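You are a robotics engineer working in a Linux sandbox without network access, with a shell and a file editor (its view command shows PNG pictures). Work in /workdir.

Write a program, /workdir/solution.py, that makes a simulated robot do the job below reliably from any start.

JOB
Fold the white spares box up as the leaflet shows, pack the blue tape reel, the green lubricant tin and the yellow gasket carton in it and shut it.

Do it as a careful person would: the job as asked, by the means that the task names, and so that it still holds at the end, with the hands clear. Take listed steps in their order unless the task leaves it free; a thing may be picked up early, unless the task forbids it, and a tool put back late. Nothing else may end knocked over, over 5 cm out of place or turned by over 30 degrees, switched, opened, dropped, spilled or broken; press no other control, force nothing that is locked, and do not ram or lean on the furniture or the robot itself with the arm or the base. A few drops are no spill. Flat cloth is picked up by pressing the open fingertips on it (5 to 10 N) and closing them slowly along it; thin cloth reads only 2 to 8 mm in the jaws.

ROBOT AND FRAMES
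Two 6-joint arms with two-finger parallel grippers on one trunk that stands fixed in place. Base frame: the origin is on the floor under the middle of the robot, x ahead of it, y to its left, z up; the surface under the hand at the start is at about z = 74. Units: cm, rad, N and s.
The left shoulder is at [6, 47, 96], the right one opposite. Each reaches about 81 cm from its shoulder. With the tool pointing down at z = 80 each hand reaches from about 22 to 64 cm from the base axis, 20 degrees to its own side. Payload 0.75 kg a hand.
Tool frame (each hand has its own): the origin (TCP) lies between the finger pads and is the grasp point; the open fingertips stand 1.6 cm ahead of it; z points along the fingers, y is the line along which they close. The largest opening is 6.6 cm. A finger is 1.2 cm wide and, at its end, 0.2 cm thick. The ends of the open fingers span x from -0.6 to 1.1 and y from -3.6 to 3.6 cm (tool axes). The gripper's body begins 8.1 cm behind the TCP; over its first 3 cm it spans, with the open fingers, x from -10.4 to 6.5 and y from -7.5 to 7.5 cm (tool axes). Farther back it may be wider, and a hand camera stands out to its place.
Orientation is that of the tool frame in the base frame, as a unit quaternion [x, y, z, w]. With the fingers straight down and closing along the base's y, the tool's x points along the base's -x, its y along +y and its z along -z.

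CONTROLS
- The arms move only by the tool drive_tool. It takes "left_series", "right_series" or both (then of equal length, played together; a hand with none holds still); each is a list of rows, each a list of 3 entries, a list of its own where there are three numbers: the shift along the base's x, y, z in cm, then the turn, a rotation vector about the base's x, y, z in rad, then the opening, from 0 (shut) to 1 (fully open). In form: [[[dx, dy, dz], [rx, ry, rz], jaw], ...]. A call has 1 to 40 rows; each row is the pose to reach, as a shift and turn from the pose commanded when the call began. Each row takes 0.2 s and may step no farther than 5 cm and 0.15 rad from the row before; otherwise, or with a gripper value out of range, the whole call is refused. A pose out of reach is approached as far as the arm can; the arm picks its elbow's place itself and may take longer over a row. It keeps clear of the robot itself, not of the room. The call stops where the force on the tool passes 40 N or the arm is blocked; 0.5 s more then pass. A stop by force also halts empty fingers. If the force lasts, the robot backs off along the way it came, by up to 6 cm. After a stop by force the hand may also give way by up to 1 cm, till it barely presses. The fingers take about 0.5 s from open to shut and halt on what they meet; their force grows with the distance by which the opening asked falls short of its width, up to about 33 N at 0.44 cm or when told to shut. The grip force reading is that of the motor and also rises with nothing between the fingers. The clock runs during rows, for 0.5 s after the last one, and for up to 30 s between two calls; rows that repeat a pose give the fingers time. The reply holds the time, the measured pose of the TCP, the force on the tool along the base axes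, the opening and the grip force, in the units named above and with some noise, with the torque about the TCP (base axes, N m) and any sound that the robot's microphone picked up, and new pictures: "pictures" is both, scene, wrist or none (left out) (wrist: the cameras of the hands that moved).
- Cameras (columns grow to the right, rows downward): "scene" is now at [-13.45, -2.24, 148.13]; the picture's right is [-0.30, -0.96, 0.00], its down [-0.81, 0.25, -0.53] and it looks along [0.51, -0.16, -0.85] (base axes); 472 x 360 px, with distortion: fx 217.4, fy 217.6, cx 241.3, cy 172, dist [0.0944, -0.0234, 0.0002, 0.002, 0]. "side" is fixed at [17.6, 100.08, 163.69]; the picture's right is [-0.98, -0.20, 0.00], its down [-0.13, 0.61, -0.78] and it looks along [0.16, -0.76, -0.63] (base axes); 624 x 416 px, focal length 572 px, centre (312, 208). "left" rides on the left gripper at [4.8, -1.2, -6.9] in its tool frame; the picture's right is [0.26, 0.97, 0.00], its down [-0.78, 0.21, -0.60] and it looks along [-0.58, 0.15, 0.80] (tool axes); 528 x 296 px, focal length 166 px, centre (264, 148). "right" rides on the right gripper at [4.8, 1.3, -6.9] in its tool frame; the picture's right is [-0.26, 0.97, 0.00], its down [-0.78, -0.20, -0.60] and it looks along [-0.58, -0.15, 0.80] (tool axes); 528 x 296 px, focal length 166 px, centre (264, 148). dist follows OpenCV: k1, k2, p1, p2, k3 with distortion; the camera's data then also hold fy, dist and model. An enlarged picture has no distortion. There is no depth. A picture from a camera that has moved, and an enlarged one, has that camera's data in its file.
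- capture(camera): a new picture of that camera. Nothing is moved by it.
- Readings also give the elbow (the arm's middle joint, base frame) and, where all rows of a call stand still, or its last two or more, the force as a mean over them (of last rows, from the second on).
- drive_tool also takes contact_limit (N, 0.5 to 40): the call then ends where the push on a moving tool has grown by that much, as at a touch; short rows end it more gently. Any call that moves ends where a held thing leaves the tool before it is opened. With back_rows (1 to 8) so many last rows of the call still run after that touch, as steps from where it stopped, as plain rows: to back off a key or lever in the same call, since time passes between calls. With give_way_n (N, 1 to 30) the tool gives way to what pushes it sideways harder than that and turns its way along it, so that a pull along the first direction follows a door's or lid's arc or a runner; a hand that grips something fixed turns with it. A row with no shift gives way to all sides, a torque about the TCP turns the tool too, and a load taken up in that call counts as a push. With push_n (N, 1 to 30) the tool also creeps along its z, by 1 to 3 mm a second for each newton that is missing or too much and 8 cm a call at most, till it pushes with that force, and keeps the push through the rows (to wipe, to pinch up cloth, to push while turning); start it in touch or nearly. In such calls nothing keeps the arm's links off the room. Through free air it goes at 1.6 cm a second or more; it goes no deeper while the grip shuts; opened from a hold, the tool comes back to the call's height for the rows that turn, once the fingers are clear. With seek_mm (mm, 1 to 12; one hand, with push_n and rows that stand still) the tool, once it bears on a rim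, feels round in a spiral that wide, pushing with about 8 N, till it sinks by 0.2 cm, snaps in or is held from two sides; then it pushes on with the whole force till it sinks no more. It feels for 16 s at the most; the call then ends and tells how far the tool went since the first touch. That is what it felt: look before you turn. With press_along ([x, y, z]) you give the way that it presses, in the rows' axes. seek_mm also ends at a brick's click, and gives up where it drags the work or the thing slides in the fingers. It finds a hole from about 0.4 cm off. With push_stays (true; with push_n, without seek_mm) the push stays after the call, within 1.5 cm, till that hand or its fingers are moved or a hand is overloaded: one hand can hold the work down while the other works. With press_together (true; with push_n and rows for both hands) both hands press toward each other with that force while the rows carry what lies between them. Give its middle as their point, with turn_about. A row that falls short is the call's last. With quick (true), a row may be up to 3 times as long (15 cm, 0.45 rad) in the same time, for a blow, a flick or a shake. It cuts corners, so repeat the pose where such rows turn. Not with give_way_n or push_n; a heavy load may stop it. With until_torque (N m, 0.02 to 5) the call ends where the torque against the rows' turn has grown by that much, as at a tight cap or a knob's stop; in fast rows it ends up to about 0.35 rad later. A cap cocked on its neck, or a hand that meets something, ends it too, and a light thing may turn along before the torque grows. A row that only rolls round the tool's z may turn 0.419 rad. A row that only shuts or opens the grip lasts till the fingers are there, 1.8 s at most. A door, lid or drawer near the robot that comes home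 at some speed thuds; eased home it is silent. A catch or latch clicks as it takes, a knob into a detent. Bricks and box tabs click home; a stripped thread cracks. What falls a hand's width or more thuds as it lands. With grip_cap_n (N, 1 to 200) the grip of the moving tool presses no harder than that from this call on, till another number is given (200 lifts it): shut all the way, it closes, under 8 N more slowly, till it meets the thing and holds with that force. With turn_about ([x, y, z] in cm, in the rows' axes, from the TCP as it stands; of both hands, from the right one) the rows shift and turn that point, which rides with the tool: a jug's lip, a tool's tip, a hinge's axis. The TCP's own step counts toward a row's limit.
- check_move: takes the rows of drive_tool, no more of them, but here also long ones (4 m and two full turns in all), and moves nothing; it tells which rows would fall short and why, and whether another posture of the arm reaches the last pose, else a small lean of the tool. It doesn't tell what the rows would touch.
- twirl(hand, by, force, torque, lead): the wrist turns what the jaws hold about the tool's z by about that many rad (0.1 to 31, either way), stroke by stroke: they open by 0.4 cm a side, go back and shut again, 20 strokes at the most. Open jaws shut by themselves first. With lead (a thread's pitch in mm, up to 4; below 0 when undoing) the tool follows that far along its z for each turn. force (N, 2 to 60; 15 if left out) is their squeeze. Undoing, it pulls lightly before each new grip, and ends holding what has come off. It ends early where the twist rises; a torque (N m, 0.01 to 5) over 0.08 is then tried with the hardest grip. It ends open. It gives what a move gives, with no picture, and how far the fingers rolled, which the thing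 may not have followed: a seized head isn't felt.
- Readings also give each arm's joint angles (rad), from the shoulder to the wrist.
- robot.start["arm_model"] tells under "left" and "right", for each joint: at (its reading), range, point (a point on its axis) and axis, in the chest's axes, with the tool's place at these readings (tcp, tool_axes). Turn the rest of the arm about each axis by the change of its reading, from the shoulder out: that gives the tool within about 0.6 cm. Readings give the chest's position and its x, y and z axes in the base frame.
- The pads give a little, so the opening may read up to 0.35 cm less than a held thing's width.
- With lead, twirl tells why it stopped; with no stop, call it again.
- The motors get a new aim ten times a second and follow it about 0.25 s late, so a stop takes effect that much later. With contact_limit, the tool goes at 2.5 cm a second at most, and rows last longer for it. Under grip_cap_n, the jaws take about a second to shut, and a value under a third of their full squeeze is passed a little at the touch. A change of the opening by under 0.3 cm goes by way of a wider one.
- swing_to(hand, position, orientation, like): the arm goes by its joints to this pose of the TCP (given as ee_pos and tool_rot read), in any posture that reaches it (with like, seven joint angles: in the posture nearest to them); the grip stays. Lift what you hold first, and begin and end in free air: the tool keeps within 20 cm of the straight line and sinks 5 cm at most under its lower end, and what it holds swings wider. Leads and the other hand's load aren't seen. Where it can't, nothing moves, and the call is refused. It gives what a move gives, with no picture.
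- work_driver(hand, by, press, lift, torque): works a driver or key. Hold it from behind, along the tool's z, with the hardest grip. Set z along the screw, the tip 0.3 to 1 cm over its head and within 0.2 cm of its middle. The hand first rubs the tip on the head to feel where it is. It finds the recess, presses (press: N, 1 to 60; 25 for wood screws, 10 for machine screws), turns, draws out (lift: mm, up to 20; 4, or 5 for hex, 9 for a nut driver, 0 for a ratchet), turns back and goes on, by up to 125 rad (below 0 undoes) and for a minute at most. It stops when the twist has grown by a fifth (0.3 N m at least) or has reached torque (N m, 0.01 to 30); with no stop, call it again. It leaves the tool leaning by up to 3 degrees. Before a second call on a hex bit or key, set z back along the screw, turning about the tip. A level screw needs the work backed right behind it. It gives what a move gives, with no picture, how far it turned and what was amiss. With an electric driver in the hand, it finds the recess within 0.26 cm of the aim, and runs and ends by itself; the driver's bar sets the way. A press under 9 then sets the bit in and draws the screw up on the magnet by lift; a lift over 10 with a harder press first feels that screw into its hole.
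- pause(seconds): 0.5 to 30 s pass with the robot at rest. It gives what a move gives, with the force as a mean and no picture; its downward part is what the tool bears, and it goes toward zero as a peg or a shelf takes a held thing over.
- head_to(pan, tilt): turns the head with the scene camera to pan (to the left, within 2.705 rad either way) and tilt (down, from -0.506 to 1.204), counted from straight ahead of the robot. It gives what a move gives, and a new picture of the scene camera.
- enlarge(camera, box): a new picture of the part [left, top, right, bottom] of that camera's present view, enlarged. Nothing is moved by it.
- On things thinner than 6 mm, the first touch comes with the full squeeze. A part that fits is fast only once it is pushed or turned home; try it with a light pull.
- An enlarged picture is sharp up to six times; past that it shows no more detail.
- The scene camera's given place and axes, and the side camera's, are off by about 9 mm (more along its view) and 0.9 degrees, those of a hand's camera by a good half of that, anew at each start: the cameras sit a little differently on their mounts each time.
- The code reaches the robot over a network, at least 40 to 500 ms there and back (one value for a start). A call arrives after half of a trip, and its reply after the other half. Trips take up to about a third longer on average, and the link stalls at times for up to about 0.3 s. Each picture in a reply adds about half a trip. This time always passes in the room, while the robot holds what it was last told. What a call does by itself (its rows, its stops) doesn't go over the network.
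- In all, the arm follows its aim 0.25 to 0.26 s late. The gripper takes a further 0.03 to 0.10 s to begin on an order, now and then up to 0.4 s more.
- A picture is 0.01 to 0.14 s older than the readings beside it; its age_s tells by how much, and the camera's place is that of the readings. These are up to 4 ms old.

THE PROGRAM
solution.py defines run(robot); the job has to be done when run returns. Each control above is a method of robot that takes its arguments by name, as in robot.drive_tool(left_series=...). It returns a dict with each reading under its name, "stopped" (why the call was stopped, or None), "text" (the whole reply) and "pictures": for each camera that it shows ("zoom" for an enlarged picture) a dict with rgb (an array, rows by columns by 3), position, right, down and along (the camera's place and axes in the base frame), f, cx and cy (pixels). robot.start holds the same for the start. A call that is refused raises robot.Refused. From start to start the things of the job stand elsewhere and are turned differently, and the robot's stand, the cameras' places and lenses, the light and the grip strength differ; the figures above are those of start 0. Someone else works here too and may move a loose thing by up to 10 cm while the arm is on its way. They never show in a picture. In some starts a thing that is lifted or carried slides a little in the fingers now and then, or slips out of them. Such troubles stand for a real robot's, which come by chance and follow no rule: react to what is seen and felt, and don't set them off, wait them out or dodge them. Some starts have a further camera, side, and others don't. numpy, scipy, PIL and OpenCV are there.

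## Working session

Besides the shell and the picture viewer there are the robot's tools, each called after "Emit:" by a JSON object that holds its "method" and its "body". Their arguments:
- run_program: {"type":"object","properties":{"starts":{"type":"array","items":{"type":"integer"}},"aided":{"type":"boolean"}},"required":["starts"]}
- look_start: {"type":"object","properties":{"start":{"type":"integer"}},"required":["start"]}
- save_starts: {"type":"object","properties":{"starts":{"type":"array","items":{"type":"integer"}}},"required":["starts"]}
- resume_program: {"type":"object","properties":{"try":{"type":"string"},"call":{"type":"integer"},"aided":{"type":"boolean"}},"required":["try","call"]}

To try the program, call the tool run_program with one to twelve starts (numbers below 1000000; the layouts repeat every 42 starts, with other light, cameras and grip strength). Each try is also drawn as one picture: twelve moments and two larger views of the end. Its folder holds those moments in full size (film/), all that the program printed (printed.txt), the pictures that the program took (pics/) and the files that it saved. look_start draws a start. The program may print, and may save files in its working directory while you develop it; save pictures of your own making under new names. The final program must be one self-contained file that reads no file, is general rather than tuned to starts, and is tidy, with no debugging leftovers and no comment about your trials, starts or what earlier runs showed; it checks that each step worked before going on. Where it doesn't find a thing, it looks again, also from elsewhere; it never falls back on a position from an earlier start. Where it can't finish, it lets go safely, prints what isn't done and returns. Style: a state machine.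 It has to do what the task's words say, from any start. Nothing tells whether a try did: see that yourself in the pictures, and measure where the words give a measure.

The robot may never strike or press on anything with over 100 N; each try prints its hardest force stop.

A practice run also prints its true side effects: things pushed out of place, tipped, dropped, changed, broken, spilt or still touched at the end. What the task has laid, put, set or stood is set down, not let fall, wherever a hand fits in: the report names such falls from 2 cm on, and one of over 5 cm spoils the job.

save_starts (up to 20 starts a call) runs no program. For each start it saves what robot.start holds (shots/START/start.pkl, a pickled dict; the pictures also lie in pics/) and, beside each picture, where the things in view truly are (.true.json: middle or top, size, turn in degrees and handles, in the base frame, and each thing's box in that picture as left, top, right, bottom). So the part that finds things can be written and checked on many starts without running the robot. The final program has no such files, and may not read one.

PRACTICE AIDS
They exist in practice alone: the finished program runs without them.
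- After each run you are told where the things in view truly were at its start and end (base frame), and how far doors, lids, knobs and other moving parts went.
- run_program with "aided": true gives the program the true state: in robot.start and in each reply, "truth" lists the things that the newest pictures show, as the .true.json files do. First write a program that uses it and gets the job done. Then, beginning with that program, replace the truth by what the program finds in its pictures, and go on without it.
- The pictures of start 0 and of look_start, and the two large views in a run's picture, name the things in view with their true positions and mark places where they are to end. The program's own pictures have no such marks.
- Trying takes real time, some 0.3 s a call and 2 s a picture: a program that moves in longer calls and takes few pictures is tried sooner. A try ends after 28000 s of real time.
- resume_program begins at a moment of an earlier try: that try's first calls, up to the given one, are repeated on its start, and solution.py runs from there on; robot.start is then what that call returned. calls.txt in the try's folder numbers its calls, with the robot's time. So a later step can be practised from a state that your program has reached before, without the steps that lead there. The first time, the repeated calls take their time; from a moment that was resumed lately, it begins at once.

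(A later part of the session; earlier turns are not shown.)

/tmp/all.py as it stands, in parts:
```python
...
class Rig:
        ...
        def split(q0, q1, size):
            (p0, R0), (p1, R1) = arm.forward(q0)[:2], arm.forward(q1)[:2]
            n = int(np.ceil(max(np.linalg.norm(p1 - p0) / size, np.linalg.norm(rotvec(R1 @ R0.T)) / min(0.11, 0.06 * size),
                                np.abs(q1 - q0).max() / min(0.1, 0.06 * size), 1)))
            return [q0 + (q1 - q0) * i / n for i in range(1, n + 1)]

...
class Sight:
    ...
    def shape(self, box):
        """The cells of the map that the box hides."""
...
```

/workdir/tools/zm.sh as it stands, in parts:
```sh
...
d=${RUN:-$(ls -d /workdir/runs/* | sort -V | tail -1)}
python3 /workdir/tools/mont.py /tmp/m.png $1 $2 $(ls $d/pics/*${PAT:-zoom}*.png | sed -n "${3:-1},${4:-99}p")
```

Emit:
{"method": "run_program", "body": {"starts": [126,130,133,139,141,144,147,151,155,159,163,165]}}

```text
start 126: the program ran to its end; ended at 1867 s after 966 calls; force stops 0; side effects: none; picture: runs/098_start126/film.png
truly, at the start (base frame, cm): white spares box middle [33.5, 11.3, 74.1], turned -81.0 degrees; blue tape reel middle [42.2, -10.7, 74.8], turned -2.0 degrees; white spares box inside top [33.7, 11.3, 74.3], turned -81.0 degrees; green lubricant tin middle [50.9, -6.8, 74.9], turned -97.0 degrees; yellow gasket carton middle [25.6, -13.5, 74.9], turned 143.0 degrees; white spares box right side middle [35.3, 0.1, 74.1], turned to 0.0 degrees (shut 90.0, open 0.0); white spares box right back ear middle [43.2, 1.5, 74.1], turned to 0.0 degrees (shut 90.0, open 0.0); black diffuser middle [36.1, -29.2, 75.2], turned -90.0 degrees; black diffuser middle [44.9, -29.2, 75.2],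 turned -90.0 degrees; white spares box right front ear middle [27.2, -1.2, 74.1], turned to -0.0 degrees (shut 90.0, open 0.0); black diffuser middle [27.3, -29.2, 75.2], turned -90.0 degrees; white spares box right lid wing middle [50.8, 3.7, 74.1], turned to 0.0 degrees (shut 90.0, open 0.0); black diffuser middle [53.7, -29.2, 75.2], turned -90.0 degrees; white spares box front wall middle [25.5, 10.0, 74.1], turned to -0.0 degrees (shut 90.0, open 0.0); white spares box back wall middle [41.5, 12.6, 74.1], turned to -0.0 degrees (shut 90.0, open 0.0); white spares box left side middle [31.7, 22.5, 74.1], turned to 0.0 degrees (shut 90.0, open 0.0)
truly, at the end (base frame, cm): white spares box middle [34.3, 1.8, 74.1], turned -9.0 degrees; blue tape reel middle [29.6, 2.4, 75.1], turned -10.0 degrees; white spares box inside top [34.4, 2.0, 74.3], turned -9.0 degrees; green lubricant tin middle [33.9, 5.2, 75.1], turned 168.0 degrees; yellow gasket carton middle [38.8, 0.3, 75.2], turned 172.0 degrees; clamp bridge middle [30.8, 40.0, 74.7], turned 0.0 degrees; black thumb knob middle [37.8, 36.8, 74.9], turned -90.0 degrees; black diffuser middle [27.3, -29.2, 75.2], turned -90.0 degrees; black thumb knob middle [37.8, 43.2, 74.9], turned -90.0 degrees; black diffuser middle [36.1, -29.2, 75.2], turned -90.0 degrees; clamp bridge middle [25.3, 40.0, 74.7], turned 0.0 degrees; cream impeller middle [27.3, -38.0, 75.0], turned -90.0 degrees; cream impeller middle [36.1, -38.0, 75.0], turned -73.0 degrees; blue valve cap middle [45.0, 36.8, 75.7], turned -90.0 degrees; blue valve cap middle [45.0, 43.2, 75.7], turned -90.0 degrees; black diffuser middle [44.9, -29.2, 75.2], turned -90.0 degrees
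truly, parts that move: white spares box right side turns from 90 (shut) to 0 (open) degrees: 0 at the start, -0.1 to 157.7 on the way, 89.9 at the end; white spares box right back ear turns from 90 (shut) to 0 (open) degrees: 0 at the start, -69.1 to 151.8 on the way, 89.3 at the end; white spares box right front ear turns from 90 (shut) to 0 (open) degrees: -0 at the start, -69.1 to 155 on the way, 89.5 at the end; white spares box right lid wing turns from 90 (shut) to 0 (open) degrees: 0 at the start, 0 to 160.1 on the way, 91.9 at the end; white spares box front wall turns from 90 (shut) to 0 (open) degrees: -0 at the start, -0.3 to 90.7 on the way, 89.3 at the end; white spares box back wall turns from 90 (shut) to 0 (open) degrees: -0 at the start, -0.3 to 90.6 on the way, 87.2 at the end; white spares box left side turns from 90 (shut) to 0 (open) degrees: 0 at the start, -0.1 to 160.4 on the way, 90 at the end; white spares box left back ear turns from 90 (shut) to 0 (open) degrees: 0 at the start, -77.5 to 152.4 on the way, 89.3 at the end
The box is folded, packed and shut.

start 130: the program ran to its end; ended at 2082 s after 1085 calls; force stops 0; side effects: none; picture: runs/098_start130/film.png
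truly, at the start (base frame, cm): white spares box middle [29.5, 11.8, 74.1], turned -97.0 degrees; blue tape reel middle [31.5, -9.0, 74.8], turned -10.0 degrees; white spares box inside top [29.7, 11.8, 74.3], turned -97.0 degrees; green lubricant tin middle [57.7, -8.7, 74.9], turned -110.0 degrees; yellow gasket carton middle [41.9, -13.3, 74.9], turned 103.0 degrees; black diffuser middle [36.1, -29.2, 75.2], turned -90.0 degrees; black diffuser middle [44.9, -29.2, 75.2], turned -90.0 degrees; white spares box left back ear middle [38.9, 22.0, 74.1], turned to 0.0 degrees (shut 90.0, open 0.0); white spares box left lid wing middle [46.6, 20.0, 74.1], turned to 0.0 degrees (shut 90.0, open 0.0); black diffuser middle [27.3, -29.2, 75.2], turned -90.0 degrees; white spares box left side middle [30.9, 23.0, 74.1], turned to 0.0 degrees (shut 90.0, open 0.0); white spares box back wall middle [37.5, 10.8, 74.1], turned to -0.0 degrees (shut 90.0, open 0.0); white spares box lid middle [45.0, 9.8, 74.1], turned to -0.0 degrees (shut 90.0, open 0.0); blue valve cap middle [45.0, 36.8, 75.7], turned -90.0 degrees; white spares box right back ear middle [36.0, -0.4, 74.1], turned to 0.0 degrees (shut 90.0, open 0.0); black thumb knob middle [37.8, 36.8, 74.9], turned -90.0 degrees
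truly, at the end (base frame, cm): white spares box middle [34.1, 0.8, 74.1], turned -7.0 degrees; blue tape reel middle [29.4, 1.6, 75.1], turned -81.0 degrees; white spares box inside top [34.1, 1.0, 74.3], turned -7.0 degrees; green lubricant tin middle [33.8, 3.8, 75.1], turned -118.0 degrees; yellow gasket carton middle [38.2, -0.6, 75.2], turned 173.0 degrees; clamp bridge middle [30.8, 40.0, 74.7], turned 0.0 degrees; black diffuser middle [27.3, -29.2, 75.2], turned -90.0 degrees; black diffuser middle [36.1, -29.2, 75.2], turned -90.0 degrees; black thumb knob middle [37.8, 36.8, 74.9], turned -90.0 degrees; clamp bridge middle [25.3, 40.0, 74.7], turned 0.0 degrees; black thumb knob middle [37.8, 43.2, 74.9], turned -90.0 degrees; cream impeller middle [27.3, -38.0, 75.0], turned -90.0 degrees; cream impeller middle [36.1, -38.0, 75.0], turned -73.0 degrees; blue valve cap middle [45.0, 36.8, 75.7], turned -90.0 degrees; blue valve cap middle [45.0, 43.2, 75.7], turned -90.0 degrees; black diffuser middle [44.9, -29.2, 75.2], turned -90.0 degrees
truly, parts that move: white spares box left back ear turns from 90 (shut) to 0 (open) degrees: 0 at the start, -74.9 to 153.2 on the way, 89.4 at the end; white spares box left lid wing turns from 90 (shut) to 0 (open) degrees: 0 at the start, 0 to 157.3 on the way, 90.4 at the end; white spares box left side turns from 90 (shut) to 0 (open) degrees: 0 at the start, 0 to 159.6 on the way, 90.1 at the end; white spares box back wall turns from 90 (shut) to 0 (open) degrees: -0 at the start, -0.4 to 90.6 on the way, 87.1 at the end; white spares box lid turns from 90 (shut) to 0 (open) degrees: -0 at the start, -0.5 to 94 on the way, 94 at the end; white spares box right back ear turns from 90 (shut) to 0 (open) degrees: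 0 at the start, -71 to 152.8 on the way, 89.4 at the end; white spares box right lid wing turns from 90 (shut) to 0 (open) degrees: 0 at the start, 0 to 161.5 on the way, 93.1 at the end; white spares box right side turns from 90 (shut) to 0 (open) degrees: 0 at the start, -0.1 to 158.3 on the way, 90.1 at the end
The box is folded, packed and shut.

start 133: the program ran to its end; ended at 1566 s after 774 calls; force stops 0; side effects: none; picture: runs/098_start133/film.png
truly, at the start (base frame, cm): white spares box middle [30.2, 13.8, 74.1], turned -122.0 degrees; blue tape reel middle [42.0, -11.6, 74.8], turned 124.0 degrees; white spares box inside top [30.3, 13.7, 74.3], turned -122.0 degrees; green lubricant tin middle [25.3, -5.9, 74.9], turned 156.0 degrees; yellow gasket carton middle [50.6, -8.3, 74.9], turned -125.0 degrees; white spares box left side middle [36.1, 23.5, 74.1], turned to 0.0 degrees (shut 90.0, open 0.0); white spares box left back ear middle [42.9, 19.3, 74.1], turned to 0.0 degrees (shut 90.0, open 0.0); white spares box back wall middle [37.0, 9.6, 74.1], turned to -0.0 degrees (shut 90.0, open 0.0); white spares box right lid wing middle [38.3, -3.2, 74.1], turned to 0.0 degrees (shut 90.0, open 0.0); white spares box left front ear middle [29.0, 27.8, 74.1], turned to -0.0 degrees (shut 90.0, open 0.0); white spares box right back ear middle [31.1, 0.0, 74.1], turned to 0.0 degrees (shut 90.0, open 0.0); white spares box left lid wing middle [49.1, 14.3, 74.1], turned to 0.0 degrees (shut 90.0, open 0.0); white spares box front wall middle [23.3, 18.0, 74.1], turned to -0.0 degrees (shut 90.0, open 0.0); black diffuser middle [31.1, -24.2, 75.2], turned -90.0 degrees; white spares box wall top middle [21.2, 19.3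, 74.1], turned to -0.0 degrees (shut 90.0, open 0.0); white spares box lid middle [43.5, 5.6, 74.1], turned to -0.0 degrees (shut 90.0, open 0.0)
truly, at the end (base frame, cm): white spares box middle [34.9, 1.4, 74.1], turned -7.0 degrees; blue tape reel middle [29.9, 1.8, 75.1], turned -157.0 degrees; white spares box inside top [35.0, 1.5, 74.3], turned -7.0 degrees; green lubricant tin middle [34.0, 4.0, 75.1], turned -122.0 degrees; yellow gasket carton middle [39.2, 0.1, 75.2], turned 173.0 degrees; black thumb knob middle [32.8, 41.8, 74.9], turned -90.0 degrees; blue valve cap middle [40.0, 41.8, 75.7], turned -90.0 degrees; cream impeller middle [31.1, -33.0, 75.0], turned -73.0 degrees; clamp bridge middle [25.8, 45.0, 74.7], turned 0.0 degrees; black diffuser middle [31.1, -24.2, 75.2], turned -90.0 degrees; black thumb knob middle [32.8, 48.2, 74.9], turned -90.0 degrees; blue valve cap middle [40.0, 48.2, 75.7], turned -90.0 degrees; cream impeller middle [39.9, -33.0, 75.0], turned -56.0 degrees; black diffuser middle [39.9, -24.2, 75.2], turned -90.0 degrees; cream impeller middle [22.3, -33.0, 75.0], turned -90.0 degrees; blue valve cap middle [46.8, 41.8, 75.7], turned -90.0 degrees
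truly, parts that move: white spares box left side turns from 90 (shut) to 0 (open) degrees: 0 at the start, 0 to 160.3 on the way, 90.1 at the end; white spares box left back ear turns from 90 (shut) to 0 (open) degrees: 0 at the start, -77.4 to 154.4 on the way, 89.4 at the end; white spares box back wall turns from 90 (shut) to 0 (open) degrees: -0 at the start, -0.4 to 90.6 on the way, 87.1 at the end; white spares box right lid wing turns from 90 (shut) to 0 (open) degrees: 0 at the start, 0 to 162.6 on the way, 93.8 at the end; white spares box left front ear turns from 90 (shut) to 0 (open) degrees: -0 at the start, -77.4 to 156.9 on the way, 89.5 at the end; white spares box right back ear turns from 90 (shut) to 0 (open) degrees: 0 at the start, -77.9 to 157.2 on the way, 89.4 at the end; white spares box left lid wing turns from 90 (shut) to 0 (open) degrees: 0 at the start, -0.1 to 162.4 on the way, 93.2 at the end; white spares box front wall turns from 90 (shut) to 0 (open) degrees: -0 at the start, -0.4 to 90.7 on the way, 89.4 at the end
The box is folded, packed and shut.

start 139: the program ran to its end; ended at 1706 s after 764 calls; force stops 0; side effects: none; picture: runs/098_start139/film.png
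truly, at the start (base frame, cm): white spares box middle [32.1, 16.6, 74.1], turned -111.0 degrees; blue tape reel middle [24.4, -3.4, 74.8], turned -88.0 degrees; white spares box inside top [32.3, 16.5, 74.3], turned -111.0 degrees; green lubricant tin middle [41.9, -6.0, 74.9], turned 123.0 degrees; yellow gasket carton middle [51.9, -3.2, 74.9], turned -156.0 degrees; white spares box left side middle [36.2, 27.2, 74.1], turned to 0.0 degrees (shut 90.0, open 0.0); white spares box left back ear middle [43.6, 24.3, 74.1], turned to 0.0 degrees (shut 90.0, open 0.0); white spares box back wall middle [39.7, 13.7, 74.1], turned to -0.0 degrees (shut 90.0, open 0.0); white spares box left front ear middle [28.4, 30.1, 74.1], turned to -0.0 degrees (shut 90.0, open 0.0); white spares box front wall middle [24.6, 19.5, 74.1], turned to -0.0 degrees (shut 90.0, open 0.0); white spares box left lid wing middle [50.7, 20.5, 74.1], turned to 0.0 degrees (shut 90.0, open 0.0); white spares box wall top middle [22.3, 20.3, 74.1], turned to -0.0 degrees (shut 90.0, open 0.0); white spares box lid middle [46.8, 11.0, 74.1], turned to -0.0 degrees (shut 90.0, open 0.0); white spares box inner wall middle [20.0, 21.2, 74.1], turned to 0.0 degrees (shut 90.0, open 0.0); black diffuser middle [31.1, -24.2, 75.2], turned -90.0 degrees; white spares box right side middle [28.1, 6.0, 74.1], turned to 0.0 degrees (shut 90.0, open 0.0)
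truly, at the end (base frame, cm): white spares box middle [35.1, 0.7, 74.1], turned -9.0 degrees; blue tape reel middle [30.4, 1.3, 75.1], turned 170.0 degrees; white spares box inside top [35.1, 0.8, 74.3], turned -9.0 degrees; green lubricant tin middle [34.8, 3.7, 75.1], turned 179.0 degrees; yellow gasket carton middle [39.2, -0.5, 75.2], turned 173.0 degrees; black thumb knob middle [32.8, 41.8, 74.9], turned -90.0 degrees; blue valve cap middle [40.0, 41.8, 75.7], turned -90.0 degrees; cream impeller middle [31.1, -33.0, 75.0], turned -73.0 degrees; black diffuser middle [31.1, -24.2, 75.2], turned -90.0 degrees; cream impeller middle [39.9, -33.0, 75.0], turned -56.0 degrees; clamp bridge middle [25.8, 45.0, 74.7], turned 0.0 degrees; black thumb knob middle [32.8, 48.2, 74.9], turned -90.0 degrees; blue valve cap middle [40.0, 48.2, 75.7], turned -90.0 degrees; black diffuser middle [39.9, -24.2, 75.2], turned -90.0 degrees; cream impeller middle [22.3, -33.0, 75.0], turned -90.0 degrees; blue valve cap middle [46.8, 41.8, 75.7], turned -90.0 degrees
truly, parts that move: white spares box left side turns from 90 (shut) to 0 (open) degrees: 0 at the start, 0 to 158 on the way, 90 at the end; white spares box left back ear turns from 90 (shut) to 0 (open) degrees: 0 at the start, -69.7 to 156 on the way, 89.4 at the end; white spares box back wall turns from 90 (shut) to 0 (open) degrees: -0 at the start, -0.5 to 90.6 on the way, 87.2 at the end; white spares box left front ear turns from 90 (shut) to 0 (open) degrees: -0 at the start, -69.7 to 159.8 on the way, 89.5 at the end; white spares box front wall turns from 90 (shut) to 0 (open) degrees: -0 at the start, -0.3 to 90.6 on the way, 89.3 at the end; white spares box left lid wing turns from 90 (shut) to 0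 (open) degrees: 0 at the start, 0 to 159.3 on the way, 91.8 at the end; white spares box wall top turns from 90 (shut) to 0 (open) degrees: -0 at the start, -0 to 98.1 on the way, 83.3 at the end; white spares box lid turns from 90 (shut) to 0 (open) degrees: -0 at the start, -0.4 to 94.6 on the way, 94.6 at the end
The box is folded, packed and shut.

start 141: the program ran to its end; ended at 1995 s after 1058 calls; force stops 1, the hardest at 40 N; side effects: none; picture: runs/098_start141/film.png
truly, at the start (base frame, cm): white spares box middle [36.9, 12.9, 74.1], turned -72.0 degrees; blue tape reel middle [35.0, -10.5, 74.8], turned -43.0 degrees; white spares box inside top [37.1, 12.9, 74.3], turned -72.0 degrees; green lubricant tin middle [54.0, -10.5, 74.9], turned 123.0 degrees; yellow gasket carton middle [26.2, -7.1, 74.9], turned 110.0 degrees; white spares box left side middle [33.5, 23.6, 74.1], turned to 0.0 degrees (shut 90.0, open 0.0); white spares box left back ear middle [41.2, 26.0, 74.1], turned to 0.0 degrees (shut 90.0, open 0.0); white spares box back wall middle [44.6, 15.3, 74.1], turned to -0.0 degrees (shut 90.0, open 0.0); white spares box left front ear middle [25.6, 21.1, 74.1], turned to -0.0 degrees (shut 90.0, open 0.0); white spares box front wall middle [29.2, 10.4, 74.1], turned to -0.0 degrees (shut 90.0, open 0.0); white spares box left lid wing middle [49.0, 27.5, 74.1], turned to 0.0 degrees (shut 90.0, open 0.0); white spares box wall top middle [26.9, 9.7, 74.1], turned to -0.0 degrees (shut 90.0, open 0.0); white spares box lid middle [51.8, 17.6, 74.1], turned to -0.0 degrees (shut 90.0, open 0.0); black thumb knob middle [37.8, 36.8, 74.9], turned -90.0 degrees; white spares box inner wall middle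 [24.5, 8.9, 74.1], turned to 0.0 degrees (shut 90.0, open 0.0); blue valve cap middle [45.0, 36.8, 75.7], turned -90.0 degrees
truly, at the end (base frame, cm): white spares box middle [34.8, 2.1, 74.1], turned -8.0 degrees; blue tape reel middle [30.1, 2.6, 75.1], turned -111.0 degrees; white spares box inside top [34.8, 2.3, 74.3], turned -8.0 degrees; green lubricant tin middle [34.8, 4.6, 75.1], turned 133.0 degrees; yellow gasket carton middle [39.2, 0.4, 75.2], turned -8.0 degrees; clamp bridge middle [30.8, 40.0, 74.7], turned 0.0 degrees; black thumb knob middle [37.8, 36.8, 74.9], turned -90.0 degrees; black thumb knob middle [37.8, 43.2, 74.9], turned -90.0 degrees; clamp bridge middle [25.3, 40.0, 74.7], turned 0.0 degrees; black diffuser middle [36.1, -29.2, 75.2], turned -90.0 degrees; black diffuser middle [27.3, -29.2, 75.2], turned -90.0 degrees; blue valve cap middle [45.0, 36.8, 75.7], turned -90.0 degrees; blue valve cap middle [45.0, 43.2, 75.7], turned -90.0 degrees; cream impeller middle [36.1, -38.0, 75.0], turned -73.0 degrees; cream impeller middle [27.3, -38.0, 75.0], turned -90.0 degrees; black diffuser middle [44.9, -29.2, 75.2], turned -90.0 degrees
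truly, parts that move: white spares box left side turns from 90 (shut) to 0 (open) degrees: 0 at the start, -0.1 to 155.9 on the way, 89.7 at the end; white spares box left back ear turns from 90 (shut) to 0 (open) degrees: 0 at the start, -63.2 to 155.8 on the way, 89.4 at the end; white spares box back wall turns from 90 (shut) to 0 (open) degrees: -0 at the start, -0.2 to 90.6 on the way, 87.2 at the end; white spares box left front ear turns from 90 (shut) to 0 (open) degrees: -0 at the start, -63.3 to 157.8 on the way, 89.5 at the end; white spares box front wall turns from 90 (shut) to 0 (open) degrees: -0 at the start, -0.3 to 90.7 on the way, 89.4 at the end; white spares box left lid wing turns from 90 (shut) to 0 (open) degrees: 0 at the start, -0.2 to 158.5 on the way, 90.3 at the end; white spares box wall top turns from 90 (shut) to 0 (open) degrees: -0 at the start, -0 to 97.5 on the way, 81.2 at the end; white spares box lid turns from 90 (shut) to 0 (open) degrees: -0 at the start, -0.3 to 95.5 on the way, 95.5 at the end
The box is folded, packed and shut.

start 144: the program ran to its end; ended at 1893 s after 877 calls; force stops 0; side effects: none; picture: runs/098_start144/film.png
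truly, at the start (base frame, cm): white spares box middle [23.6, 16.1, 74.1], turned -76.0 degrees; blue tape reel middle [36.5, -0.1, 74.8], turned -78.0 degrees; white spares box inside top [23.8, 16.2, 74.3], turned -76.0 degrees; green lubricant tin middle [50.9, 5.4, 74.9], turned 4.0 degrees; yellow gasket carton middle [45.3, -2.3, 74.9], turned 170.0 degrees; blue valve cap middle [46.8, 46.8, 75.7], turned -90.0 degrees; blue valve cap middle [40.0, 46.8, 75.7], turned -90.0 degrees; white spares box left lid wing middle [36.5, 30.0, 74.1], turned to 0.0 degrees (shut 90.0, open 0.0); white spares box lid flap middle [45.6, 21.7, 74.1], turned to 0.0 degrees (shut 90.0, open 0.0); blue valve cap middle [46.8, 53.2, 75.7], turned -90.0 degrees; black thumb knob middle [32.8, 46.8, 74.9], turned -90.0 degrees; blue valve cap middle [40.0, 53.2, 75.7], turned -90.0 degrees; white spares box lid middle [38.7, 20.0, 74.1], turned to -0.0 degrees (shut 90.0, open 0.0); white spares box left back ear middle [28.6, 29.0, 74.1], turned to 0.0 degrees (shut 90.0, open 0.0); white spares box right side middle [26.4, 5.2, 74.1], turned to 0.0 degrees (shut 90.0, open 0.0); black diffuser middle [31.1, -19.2, 75.2], turned -90.0 degrees
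truly, at the end (base frame, cm): white spares box middle [34.1, 0.7, 74.1], turned -9.0 degrees; blue tape reel middle [29.3, 1.4, 75.1], turned 82.0 degrees; white spares box inside top [34.1, 0.9, 74.3], turned -9.0 degrees; green lubricant tin middle [33.7, 3.7, 75.1], turned -25.0 degrees; yellow gasket carton middle [38.2, -0.7, 75.2], turned 171.0 degrees; cream impeller middle [31.1, -28.0, 75.0], turned -73.0 degrees; black thumb knob middle [32.8, 46.8, 74.9], turned -90.0 degrees; blue valve cap middle [40.0, 46.8, 75.7], turned -90.0 degrees; cream impeller middle [39.9, -28.0, 75.0], turned -56.0 degrees; cream impeller middle [22.3, -28.0, 75.0], turned -90.0 degrees; clamp bridge middle [25.8, 50.0, 74.7], turned 0.0 degrees; black diffuser middle [31.1, -19.2, 75.2], turned -90.0 degrees; black thumb knob middle [32.8, 53.2, 74.9], turned -90.0 degrees; blue valve cap middle [40.0, 53.2, 75.7], turned -90.0 degrees; blue valve cap middle [46.8, 46.8, 75.7], turned -90.0 degrees; black diffuser middle [39.9, -19.2, 75.2], turned -90.0 degrees
truly, parts that move: white spares box left lid wing turns from 90 (shut) to 0 (open) degrees: 0 at the start, 0 to 161.2 on the way, 92.8 at the end; white spares box lid flap turns from 90 (shut) to 0 (open) degrees: 0 at the start, 0 to 104.1 on the way, 85.8 at the end; white spares box lid turns from 90 (shut) to 0 (open) degrees: -0 at the start, -0.3 to 93.6 on the way, 93.6 at the end; white spares box left back ear turns from 90 (shut) to 0 (open) degrees: 0 at the start, -71.4 to 154.3 on the way, 89.4 at the end; white spares box right side turns from 90 (shut) to 0 (open) degrees: 0 at the start, 0 to 159.6 on the way, 90.4 at the end; white spares box right front ear turns from 90 (shut) to 0 (open) degrees: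 -0 at the start, -75.2 to 158.9 on the way, 89.6 at the end; white spares box right back ear turns from 90 (shut) to 0 (open) degrees: 0 at the start, -75.2 to 151.7 on the way, 89.4 at the end; white spares box right lid wing turns from 90 (shut) to 0 (open) degrees: 0 at the start, 0 to 163.8 on the way, 94.4 at the end
The box is folded, packed and shut.

start 147: the program ran to its end; ended at 1792 s after 963 calls; force stops 0; side effects: none; picture: runs/098_start147/film.png
truly, at the start (base frame, cm): white spares box middle [31.5, 13.8, 74.1], turned -94.0 degrees; blue tape reel middle [25.3, -5.8, 74.8], turned -47.0 degrees; white spares box inside top [31.7, 13.8, 74.3], turned -94.0 degrees; green lubricant tin middle [54.7, -3.0, 74.9], turned 178.0 degrees; yellow gasket carton middle [41.7, -11.3, 74.9], turned 110.0 degrees; blue valve cap middle [45.0, 36.8, 75.7], turned -90.0 degrees; white spares box left back ear middle [40.4, 24.4, 74.1], turned to 0.0 degrees (shut 90.0, open 0.0); white spares box left lid wing middle [48.2, 22.8, 74.1], turned to 0.0 degrees (shut 90.0, open 0.0); black thumb knob middle [37.8, 36.8, 74.9], turned -90.0 degrees; blue valve cap middle [51.8, 36.8, 75.7], turned -90.0 degrees; white spares box left side middle [32.4, 25.1, 74.1], turned to 0.0 degrees (shut 90.0, open 0.0); blue valve cap middle [45.0, 43.2, 75.7], turned -90.0 degrees; white spares box back wall middle [39.6, 13.2, 74.1], turned to -0.0 degrees (shut 90.0, open 0.0); black thumb knob middle [37.8, 43.2, 74.9], turned -90.0 degrees; white spares box lid middle [47.1, 12.6, 74.1], turned to -0.0 degrees (shut 90.0, open 0.0); blue valve cap middle [51.8, 43.2, 75.7], turned -90.0 degrees
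truly, at the end (base frame, cm): white spares box middle [34.7, 2.1, 74.1], turned -7.0 degrees; blue tape reel middle [29.9, 2.1, 75.1], turned -49.0 degrees; white spares box inside top [34.7, 2.2, 74.3], turned -7.0 degrees; green lubricant tin middle [34.1, 5.1, 75.1], turned 165.0 degrees; yellow gasket carton middle [38.5, 0.5, 75.2], turned 174.0 degrees; clamp bridge middle [30.8, 40.0, 74.7], turned 0.0 degrees; black thumb knob middle [37.8, 36.8, 74.9], turned -90.0 degrees; clamp bridge middle [25.3, 40.0, 74.7], turned 0.0 degrees; black diffuser middle [27.3, -29.2, 75.2], turned -90.0 degrees; black diffuser middle [36.1, -29.2, 75.2], turned -90.0 degrees; black thumb knob middle [37.8, 43.2, 74.9], turned -90.0 degrees; cream impeller middle [27.3, -38.0, 75.0], turned -90.0 degrees; cream impeller middle [36.1, -38.0, 75.0], turned -73.0 degrees; blue valve cap middle [45.0, 36.8, 75.7], turned -90.0 degrees; blue valve cap middle [45.0, 43.2, 75.7], turned -90.0 degrees; black diffuser middle [44.9, -29.2, 75.2], turned -90.0 degrees
truly, parts that move: white spares box left back ear turns from 90 (shut) to 0 (open) degrees: 0 at the start, -72.1 to 155.8 on the way, 89.4 at the end; white spares box left lid wing turns from 90 (shut) to 0 (open) degrees: 0 at the start, -0.1 to 162.2 on the way, 92.5 at the end; white spares box left side turns from 90 (shut) to 0 (open) degrees: 0 at the start, 0 to 158.7 on the way, 89.3 at the end; white spares box back wall turns from 90 (shut) to 0 (open) degrees: -0 at the start, -0.3 to 90.6 on the way, 87.1 at the end; white spares box lid turns from 90 (shut) to 0 (open) degrees: -0 at the start, -0.2 to 93.9 on the way, 93.9 at the end; white spares box right side turns from 90 (shut) to 0 (open) degrees: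 0 at the start, -0.1 to 158.2 on the way, 90.6 at the end; white spares box right back ear turns from 90 (shut) to 0 (open) degrees: 0 at the start, -70.5 to 154.3 on the way, 89.4 at the end; white spares box right front ear turns from 90 (shut) to 0 (open) degrees: -0 at the start, -70.5 to 160.3 on the way, 89.6 at the end
Could not pack the things: the blue tape reel was not gripped
The box is folded, packed and shut.

start 151: the program ran to its end; ended at 4435 s after 1874 calls; force stops 0; side effects: none; picture: runs/098_start151/film.png
truly, at the start (base frame, cm): white spares box middle [36.2, 18.1, 74.1], turned -112.0 degrees; blue tape reel middle [44.2, -8.9, 74.8], turned -171.0 degrees; white spares box inside top [36.3, 18.1, 74.3], turned -112.0 degrees; green lubricant tin middle [33.4, -4.2, 74.9], turned -162.0 degrees; yellow gasket carton middle [55.0, -3.4, 74.9], turned 163.0 degrees; white spares box front wall middle [28.7, 21.1, 74.1], turned to -0.0 degrees (shut 90.0, open 0.0); white spares box right side middle [32.0, 7.6, 74.1], turned to 0.0 degrees (shut 90.0, open 0.0); white spares box wall top middle [26.3, 22.0, 74.1], turned to -0.0 degrees (shut 90.0, open 0.0); white spares box right front ear middle [24.3, 10.7, 74.1], turned to -0.0 degrees (shut 90.0, open 0.0); white spares box inner wall middle [24.1, 22.9, 74.1], turned to -0.0 degrees (shut 90.0, open 0.0); white spares box back wall middle [43.7, 15.2, 74.1], turned to -0.0 degrees (shut 90.0, open 0.0); white spares box right back ear middle [39.5, 4.7, 74.1], turned to 0.0 degrees (shut 90.0, open 0.0); black diffuser middle [32.3, -24.2, 75.2], turned -90.0 degrees; white spares box left side middle [40.3, 28.7, 74.1], turned to 0.0 degrees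 (shut 90.0, open 0.0); white spares box left front ear middle [32.6, 31.7, 74.1], turned to -0.0 degrees (shut 90.0, open 0.0); black diffuser middle [41.1, -24.2, 75.2], turned -90.0 degrees
truly, at the end (base frame, cm): white spares box middle [35.0, 1.5, 74.2], turned 3.0 degrees; blue tape reel middle [54.4, -17.7, 74.8], turned 176.0 degrees; white spares box inside top [35.0, 1.7, 74.3], turned 3.0 degrees; green lubricant tin middle [34.7, -40.2, 74.9], turned -164.0 degrees; yellow gasket carton middle [61.5, -40.7, 74.9], turned 72.0 degrees; clamp bridge middle [30.3, 45.0, 74.7], turned 0.0 degrees; clamp bridge middle [35.8, 45.0, 74.7], turned 0.0 degrees; cream impeller middle [32.3, -33.0, 75.0], turned -90.0 degrees; black diffuser middle [32.3, -24.2, 75.2], turned -90.0 degrees; black thumb knob middle [42.8, 41.8, 74.9], turned -90.0 degrees; cream impeller middle [41.1, -33.0, 75.0], turned -73.0 degrees; black diffuser middle [41.1, -24.2, 75.2], turned -90.0 degrees; black thumb knob middle [42.8, 48.2, 74.9], turned -90.0 degrees; white spares box lid flap middle [34.0, 24.2, 74.2], turned to 0.0 degrees (shut 90.0, open 0.0); blue valve cap middle [50.0, 41.8, 75.7], turned -90.0 degrees; blue valve cap middle [50.0, 48.2, 75.7], turned -90.0 degrees
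truly, parts that move: white spares box front wall turns from 90 (shut) to 0 (open) degrees: -0 at the start, -0.3 to 91.6 on the way, 52.7 at the end; white spares box right side turns from 90 (shut) to 0 (open) degrees: 0 at the start, 0 to 157.8 on the way, 92.1 at the end; white spares box wall top turns from 90 (shut) to 0 (open) degrees: -0 at the start, -4.4 to 83 on the way, 23.7 at the end; white spares box right front ear turns from 90 (shut) to 0 (open) degrees: -0 at the start, -69.3 to 157.8 on the way, 90.4 at the end; white spares box inner wall turns from 90 (shut) to 0 (open) degrees: -0 at the start, -0.1 to 132.9 on the way, 67.8 at the end; white spares box back wall turns from 90 (shut) to 0 (open) degrees: -0 at the start, -0.6 to 4 on the way, 0 at the end; white spares box right back ear turns from 90 (shut) to 0 (open) degrees: 0 at the start, -69.3 to 154.7 on the way, 84.5 at the end; white spares box left side turns from 90 (shut) to 0 (open) degrees: 0 at the start, 0 to 158.9 on the way, 92.1 at the end
Could not clear the work place: the green lubricant tin was not gripped
Could not clear the work place: the green lubricant tin slipped out of the fingers
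Could not clear the work place: no hand can reach to move the yellow gasket carton
Could not roll the front wall home: something was in the way to roll the front wall
Could not roll the front wall home: something was in the way to roll the front wall
Not done: roll the front wall home; fold the back wall up; fold the wings in; fold the tuck flap in; pack the things; shut the lid

start 155: the program ran to its end; ended at 2148 s after 1072 calls; force stops 5, the hardest at 52 N; side effects: none; picture: runs/098_start155/film.png
truly, at the start (base frame, cm): white spares box middle [31.6, 19.6, 74.1], turned -87.0 degrees; blue tape reel middle [40.8, -0.9, 74.8], turned 171.0 degrees; white spares box inside top [31.7, 19.6, 74.3], turned -87.0 degrees; green lubricant tin middle [51.4, -4.4, 74.9], turned -152.0 degrees; yellow gasket carton middle [59.9, 5.0, 74.9], turned -22.0 degrees; white spares box left back ear middle [38.9, 31.4, 74.1], turned to 0.0 degrees (shut 90.0, open 0.0); white spares box left lid wing middle [46.8, 30.8, 74.1], turned to 0.0 degrees (shut 90.0, open 0.0); blue valve cap middle [45.0, 46.8, 75.7], turned -90.0 degrees; black thumb knob middle [37.8, 46.8, 74.9], turned -90.0 degrees; black diffuser middle [36.1, -19.2, 75.2], turned -90.0 degrees; white spares box left side middle [30.9, 30.9, 74.1], turned to 0.0 degrees (shut 90.0, open 0.0); blue valve cap middle [51.8, 46.8, 75.7], turned -90.0 degrees; black diffuser middle [27.3, -19.2, 75.2], turned -90.0 degrees; white spares box back wall middle [39.6, 20.1, 74.1], turned to -0.0 degrees (shut 90.0, open 0.0); black diffuser middle [44.9, -19.2, 75.2], turned -90.0 degrees; blue valve cap middle [45.0, 53.2, 75.7], turned -90.0 degrees
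truly, at the end (base frame, cm): white spares box middle [34.5, 1.2, 74.1], turned -7.0 degrees; blue tape reel middle [29.5, 1.6, 75.1], turned -121.0 degrees; white spares box inside top [34.6, 1.3, 74.3], turned -7.0 degrees; green lubricant tin middle [33.9, 4.5, 75.1], turned -166.0 degrees; yellow gasket carton middle [38.7, 0.1, 75.2], turned -8.0 degrees; black thumb knob middle [37.8, 46.8, 74.9], turned -90.0 degrees; cream impeller middle [27.3, -28.0, 75.0], turned -90.0 degrees; cream impeller middle [36.1, -28.0, 75.0], turned -73.0 degrees; clamp bridge middle [30.8, 50.0, 74.7], turned 0.0 degrees; blue valve cap middle [45.0, 46.8, 75.7], turned -90.0 degrees; clamp bridge middle [25.3, 50.0, 74.7], turned 0.0 degrees; black diffuser middle [27.3, -19.2, 75.2], turned -90.0 degrees; black diffuser middle [36.1, -19.2, 75.2], turned -90.0 degrees; black thumb knob middle [37.8, 53.2, 74.9], turned -90.0 degrees; cream impeller middle [44.9, -28.0, 75.0], turned -56.0 degrees; blue valve cap middle [45.0, 53.2, 75.7], turned -90.0 degrees
truly, parts that move: white spares box left back ear turns from 90 (shut) to 0 (open) degrees: 0 at the start, -75.1 to 154.3 on the way, 89.4 at the end; white spares box left lid wing turns from 90 (shut) to 0 (open) degrees: 0 at the start, 0 to 161.8 on the way, 92.9 at the end; white spares box left side turns from 90 (shut) to 0 (open) degrees: 0 at the start, 0 to 159.6 on the way, 90.1 at the end; white spares box back wall turns from 90 (shut) to 0 (open) degrees: -0 at the start, -0.2 to 90.6 on the way, 87.1 at the end; white spares box right side turns from 90 (shut) to 0 (open) degrees: 0 at the start, 0 to 160.2 on the way, 90.1 at the end; white spares box right back ear turns from 90 (shut) to 0 (open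) degrees: 0 at the start, -76.9 to 152.9 on the way, 89.4 at the end; white spares box right front ear turns from 90 (shut) to 0 (open) degrees: -0 at the start, -76.9 to 159.5 on the way, 89.5 at the end; white spares box right lid wing turns from 90 (shut) to 0 (open) degrees: 0 at the start, 0 to 155.6 on the way, 89.6 at the end
Could not clear the work place: the yellow gasket carton is not where it was
The box is folded, packed and shut.

start 159: the program ran to its end; ended at 1942 s after 1020 calls; force stops 3, the hardest at 48 N; side effects: none; picture: runs/098_start159/film.png
truly, at the start (base frame, cm): white spares box middle [40.0, 14.1, 74.1], turned -61.0 degrees; blue tape reel middle [34.7, -14.5, 74.8], turned 7.0 degrees; white spares box inside top [40.1, 14.2, 74.3], turned -61.0 degrees; green lubricant tin middle [55.7, 0.9, 74.9], turned -40.0 degrees; yellow gasket carton middle [43.7, -8.1, 74.9], turned 113.0 degrees; black diffuser middle [36.1, -29.2, 75.2], turned -90.0 degrees; black diffuser middle [44.9, -29.2, 75.2], turned -90.0 degrees; white spares box right front ear middle [38.3, 0.2, 74.1], turned to -0.0 degrees (shut 90.0, open 0.0); black diffuser middle [27.3, -29.2, 75.2], turned -90.0 degrees; black diffuser middle [53.7, -29.2, 75.2], turned -90.0 degrees; white spares box right side middle [45.5, 4.3, 74.1], turned to 0.0 degrees (shut 90.0, open 0.0); cream impeller middle [36.1, -38.0, 75.0], turned -73.0 degrees; cream impeller middle [44.9, -38.0, 75.0], turned -56.0 degrees; white spares box inner wall middle [28.6, 7.7, 74.1], turned to 0.0 degrees (shut 90.0, open 0.0); white spares box wall top middle [30.8, 8.9, 74.1], turned to -0.0 degrees (shut 90.0, open 0.0); white spares box front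 wall middle [32.9, 10.2, 74.1], turned to -0.0 degrees (shut 90.0, open 0.0)
truly, at the end (base frame, cm): white spares box middle [35.1, 0.6, 74.1], turned -8.0 degrees; blue tape reel middle [30.0, 1.0, 75.1], turned -60.0 degrees; white spares box inside top [35.2, 0.8, 74.3], turned -8.0 degrees; green lubricant tin middle [34.6, 3.4, 75.1], turned -118.0 degrees; yellow gasket carton middle [38.7, -0.9, 75.2], turned 174.0 degrees; clamp bridge middle [30.8, 40.0, 74.7], turned 0.0 degrees; black diffuser middle [36.1, -29.2, 75.2], turned -90.0 degrees; black thumb knob middle [37.8, 36.8, 74.9], turned -90.0 degrees; black thumb knob middle [37.8, 43.2, 74.9], turned -90.0 degrees; black diffuser middle [27.3, -29.2, 75.2], turned -90.0 degrees; clamp bridge middle [25.3, 40.0, 74.7], turned 0.0 degrees; cream impeller middle [36.1, -38.0, 75.0], turned -73.0 degrees; cream impeller middle [27.3, -38.0, 75.0], turned -90.0 degrees; blue valve cap middle [45.0, 36.8, 75.7], turned -90.0 degrees; blue valve cap middle [45.0, 43.2, 75.7], turned -90.0 degrees; black diffuser middle [44.9, -29.2, 75.2], turned -90.0 degrees
truly, parts that move: white spares box right front ear turns from 90 (shut) to 0 (open) degrees: -0 at the start, -76.5 to 158.3 on the way, 89.5 at the end; white spares box right side turns from 90 (shut) to 0 (open) degrees: 0 at the start, 0 to 160 on the way, 90.1 at the end; white spares box inner wall turns from 90 (shut) to 0 (open) degrees: 0 at the start, 0 to 109.7 on the way, 96.7 at the end; white spares box wall top turns from 90 (shut) to 0 (open) degrees: -0 at the start, -0 to 98.1 on the way, 82.3 at the end; white spares box front wall turns from 90 (shut) to 0 (open) degrees: -0 at the start, -0.4 to 90.7 on the way, 89.4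 at the end; white spares box left back ear turns from 90 (shut) to 0 (open) degrees: 0 at the start, -74.3 to 154.9 on the way, 89.4 at the end; white spares box left side turns from 90 (shut) to 0 (open) degrees: 0 at the start, 0 to 159.4 on the way, 90.8 at the end; white spares box left lid wing turns from 90 (shut) to 0 (open) degrees: 0 at the start, -0.2 to 163.9 on the way, 94 at the end
Could not clear the work place: the yellow gasket carton was not gripped
Could not clear the work place: the green lubricant tin slipped out of the fingers
The box is folded, packed and shut.

start 163: the program ran to its end; ended at 1808 s after 904 calls; force stops 1, the hardest at 40 N; side effects: none; picture: runs/098_start163/film.png
truly, at the start (base frame, cm): white spares box middle [37.7, 15.0, 74.1], turned -103.0 degrees; blue tape reel middle [43.0, -5.5, 74.8], turned -3.0 degrees; white spares box inside top [37.9, 14.9, 74.3], turned -103.0 degrees; green lubricant tin middle [54.4, -5.9, 74.9], turned 70.0 degrees; yellow gasket carton middle [35.0, -5.0, 74.9], turned -55.0 degrees; white spares box right back ear middle [43.1, 2.2, 74.1], turned to 0.0 degrees (shut 90.0, open 0.0); black diffuser middle [36.1, -29.2, 75.2], turned -90.0 degrees; white spares box right side middle [35.3, 3.9, 74.1], turned to 0.0 degrees (shut 90.0, open 0.0); black diffuser middle [44.9, -29.2, 75.2], turned -90.0 degrees; white spares box left side middle [40.2, 26.0, 74.1], turned to 0.0 degrees (shut 90.0, open 0.0); white spares box front wall middle [29.8, 16.7, 74.1], turned to -0.0 degrees (shut 90.0, open 0.0); white spares box right lid wing middle [51.0, 1.5, 74.1], turned to 0.0 degrees (shut 90.0, open 0.0); white spares box left front ear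 middle [32.1, 27.8, 74.1], turned to -0.0 degrees (shut 90.0, open 0.0); white spares box wall top middle [27.4, 17.2, 74.1], turned to -0.0 degrees (shut 90.0, open 0.0); white spares box back wall middle [45.6, 13.2, 74.1], turned to -0.0 degrees (shut 90.0, open 0.0); white spares box left back ear middle [48.0, 24.2, 74.1], turned to 0.0 degrees (shut 90.0, open 0.0)
truly, at the end (base frame, cm): white spares box middle [34.5, 0.9, 74.1], turned -11.0 degrees; blue tape reel middle [29.6, 1.7, 75.1], turned -22.0 degrees; white spares box inside top [34.6, 1.1, 74.3], turned -11.0 degrees; green lubricant tin middle [34.2, 3.9, 75.1], turned 132.0 degrees; yellow gasket carton middle [38.9, -1.1, 75.2], turned -10.0 degrees; black diffuser middle [27.3, -29.2, 75.2], turned -90.0 degrees; black diffuser middle [36.1, -29.2, 75.2], turned -90.0 degrees; clamp bridge middle [30.8, 40.0, 74.7], turned 0.0 degrees; black thumb knob middle [37.8, 36.8, 74.9], turned -90.0 degrees; cream impeller middle [27.3, -38.0, 75.0], turned -90.0 degrees; cream impeller middle [36.1, -38.0, 75.0], turned -73.0 degrees; black thumb knob middle [37.8, 43.2, 74.9], turned -90.0 degrees; clamp bridge middle [25.3, 40.0, 74.7], turned 0.0 degrees; blue valve cap middle [45.0, 36.8, 75.7], turned -90.0 degrees; blue valve cap middle [45.0, 43.2, 75.7], turned -90.0 degrees; black diffuser middle [44.9, -29.2, 75.2], turned -90.0 degrees
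truly, parts that move: white spares box right back ear turns from 90 (shut) to 0 (open) degrees: 0 at the start, -72.8 to 156.8 on the way, 89.4 at the end; white spares box right side turns from 90 (shut) to 0 (open) degrees: 0 at the start, -0.1 to 158.9 on the way, 91 at the end; white spares box left side turns from 90 (shut) to 0 (open) degrees: 0 at the start, 0 to 158.9 on the way, 90.1 at the end; white spares box front wall turns from 90 (shut) to 0 (open) degrees: -0 at the start, -0.3 to 90.7 on the way, 89.3 at the end; white spares box right lid wing turns from 90 (shut) to 0 (open) degrees: 0 at the start, 0 to 161.1 on the way, 92.9 at the end; white spares box left front ear turns from 90 (shut) to 0 (open) degrees: -0 at the start, -73 to 159.6 on the way, 89.5 at the end; white spares box wall top turns from 90 (shut) to 0 (open) degrees: -0 at the start, -0.1 to 98.5 on the way, 83.9 at the end; white spares box back wall turns from 90 (shut) to 0 (open) degrees: -0 at the start, -0.4 to 90.6 on the way, 87.2 at the end
The box is folded, packed and shut.

start 165: the program ran to its end; ended at 1773 s after 834 calls; force stops 0; side effects: none; picture: runs/098_start165/film.png
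truly, at the start (base frame, cm): white spares box middle [37.2, 13.3, 74.1], turned -89.0 degrees; blue tape reel middle [47.1, -4.7, 74.8], turned 77.0 degrees; white spares box inside top [37.4, 13.3, 74.3], turned -89.0 degrees; green lubricant tin middle [35.5, -11.3, 74.9], turned -99.0 degrees; yellow gasket carton middle [46.3, -14.0, 74.9], turned -88.0 degrees; white spares box right front ear middle [29.1, 1.9, 74.1], turned to -0.0 degrees (shut 90.0, open 0.0); white spares box right side middle [37.4, 2.0, 74.1], turned to 0.0 degrees (shut 90.0, open 0.0); white spares box right back ear middle [45.4, 2.1, 74.1], turned to 0.0 degrees (shut 90.0, open 0.0); black diffuser middle [36.1, -29.2, 75.2], turned -90.0 degrees; white spares box left side middle [37.1, 24.6, 74.1], turned to 0.0 degrees (shut 90.0, open 0.0); black diffuser middle [27.3, -29.2, 75.2], turned -90.0 degrees; white spares box left front ear middle [28.8, 24.5, 74.1], turned to -0.0 degrees (shut 90.0, open 0.0); white spares box left back ear middle [45.1, 24.7, 74.1], turned to 0.0 degrees (shut 90.0, open 0.0); white spares box front wall middle [29.2, 13.2, 74.1], turned to -0.0 degrees (shut 90.0, open 0.0); black diffuser middle [44.9, -29.2, 75.2], turned -90.0 degrees; white spares box wall top middle [26.7, 13.2, 74.1], turned to -0.0 degrees (shut 90.0, open 0.0)
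truly, at the end (base frame, cm): white spares box middle [33.7, 1.8, 74.1], turned -9.0 degrees; blue tape reel middle [28.8, 2.2, 75.1], turned 98.0 degrees; white spares box inside top [33.7, 1.9, 74.3], turned -9.0 degrees; green lubricant tin middle [33.4, 4.8, 75.1], turned -168.0 degrees; yellow gasket carton middle [37.7, 0.2, 75.2], turned 173.0 degrees; clamp bridge middle [30.8, 40.0, 74.7], turned 0.0 degrees; black diffuser middle [27.3, -29.2, 75.2], turned -90.0 degrees; black thumb knob middle [37.8, 36.8, 74.9], turned -90.0 degrees; black diffuser middle [36.1, -29.2, 75.2], turned -90.0 degrees; clamp bridge middle [25.3, 40.0, 74.7], turned 0.0 degrees; black thumb knob middle [37.8, 43.2, 74.9], turned -90.0 degrees; cream impeller middle [27.3, -38.0, 75.0], turned -90.0 degrees; cream impeller middle [36.1, -38.0, 75.0], turned -73.0 degrees; blue valve cap middle [45.0, 36.8, 75.7], turned -90.0 degrees; blue valve cap middle [45.0, 43.2, 75.7], turned -90.0 degrees; black diffuser middle [44.9, -29.2, 75.2], turned -90.0 degrees
truly, parts that move: white spares box right front ear turns from 90 (shut) to 0 (open) degrees: -0 at the start, -70.7 to 158.5 on the way, 89.6 at the end; white spares box right side turns from 90 (shut) to 0 (open) degrees: 0 at the start, -0.1 to 158.2 on the way, 90.7 at the end; white spares box right back ear turns from 90 (shut) to 0 (open) degrees: 0 at the start, -70.7 to 155.1 on the way, 89.4 at the end; white spares box left side turns from 90 (shut) to 0 (open) degrees: 0 at the start, -0.1 to 158.8 on the way, 90.1 at the end; white spares box left front ear turns from 90 (shut) to 0 (open) degrees: -0 at the start, -72.5 to 158.9 on the way, 89.5 at the end; white spares box left back ear turns from 90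 (shut) to 0 (open) degrees: 0 at the start, -72.4 to 152.6 on the way, 89.4 at the end; white spares box front wall turns from 90 (shut) to 0 (open) degrees: -0 at the start, -0.3 to 90.6 on the way, 89.4 at the end; white spares box wall top turns from 90 (shut) to 0 (open) degrees: -0 at the start, -0 to 98.5 on the way, 82.6 at the end
The box is folded, packed and shut.
```

```bash
cd /workdir; ls runs/098_start126/pics | tail -8; F=""; for s in 126 130 133 139 141 144 147 151 155 159 163 165; do F="$F $(ls runs/098_start$s/pics/*.png | tail -3 | sed -n '1p;3p')"; done; python3 - $F <<'E'
import sys,cv2,numpy as np
ims=[]
for f in sys.argv[1:]:
    im=cv2.imread(f); s=min(260/im.shape[1],220/im.shape[0]); im=cv2.resize(im,None,fx=s,fy=s,interpolation=cv2.INTER_AREA)
    c=np.zeros((220,260,3),np.uint8); c[:im.shape[0],:im.shape[1]]=im; cv2.putText(c,f.split('/')[1][9:],(3,16),0,0.55,(0,255,255),2); ims.append(c)
cv2.imwrite('/tmp/m.png',np.vstack([np.hstack(ims[i:i+6]) for i in range(0,24,6)]))
E
ls runs/098_start151/pics/*.png | wc -l; head -5 runs/098_start151/calls.txt
```

```text
960_zoom.json
960_zoom.png
962_right.json
962_right.png
981_right.json
981_right.png
983_zoom.json
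983_zoom.png
182
1 7.2 s drive_tool
2 13.6 s drive_tool
3 15.2 s head_to
4 17.2 s enlarge
5 20.7 s drive_tool
```

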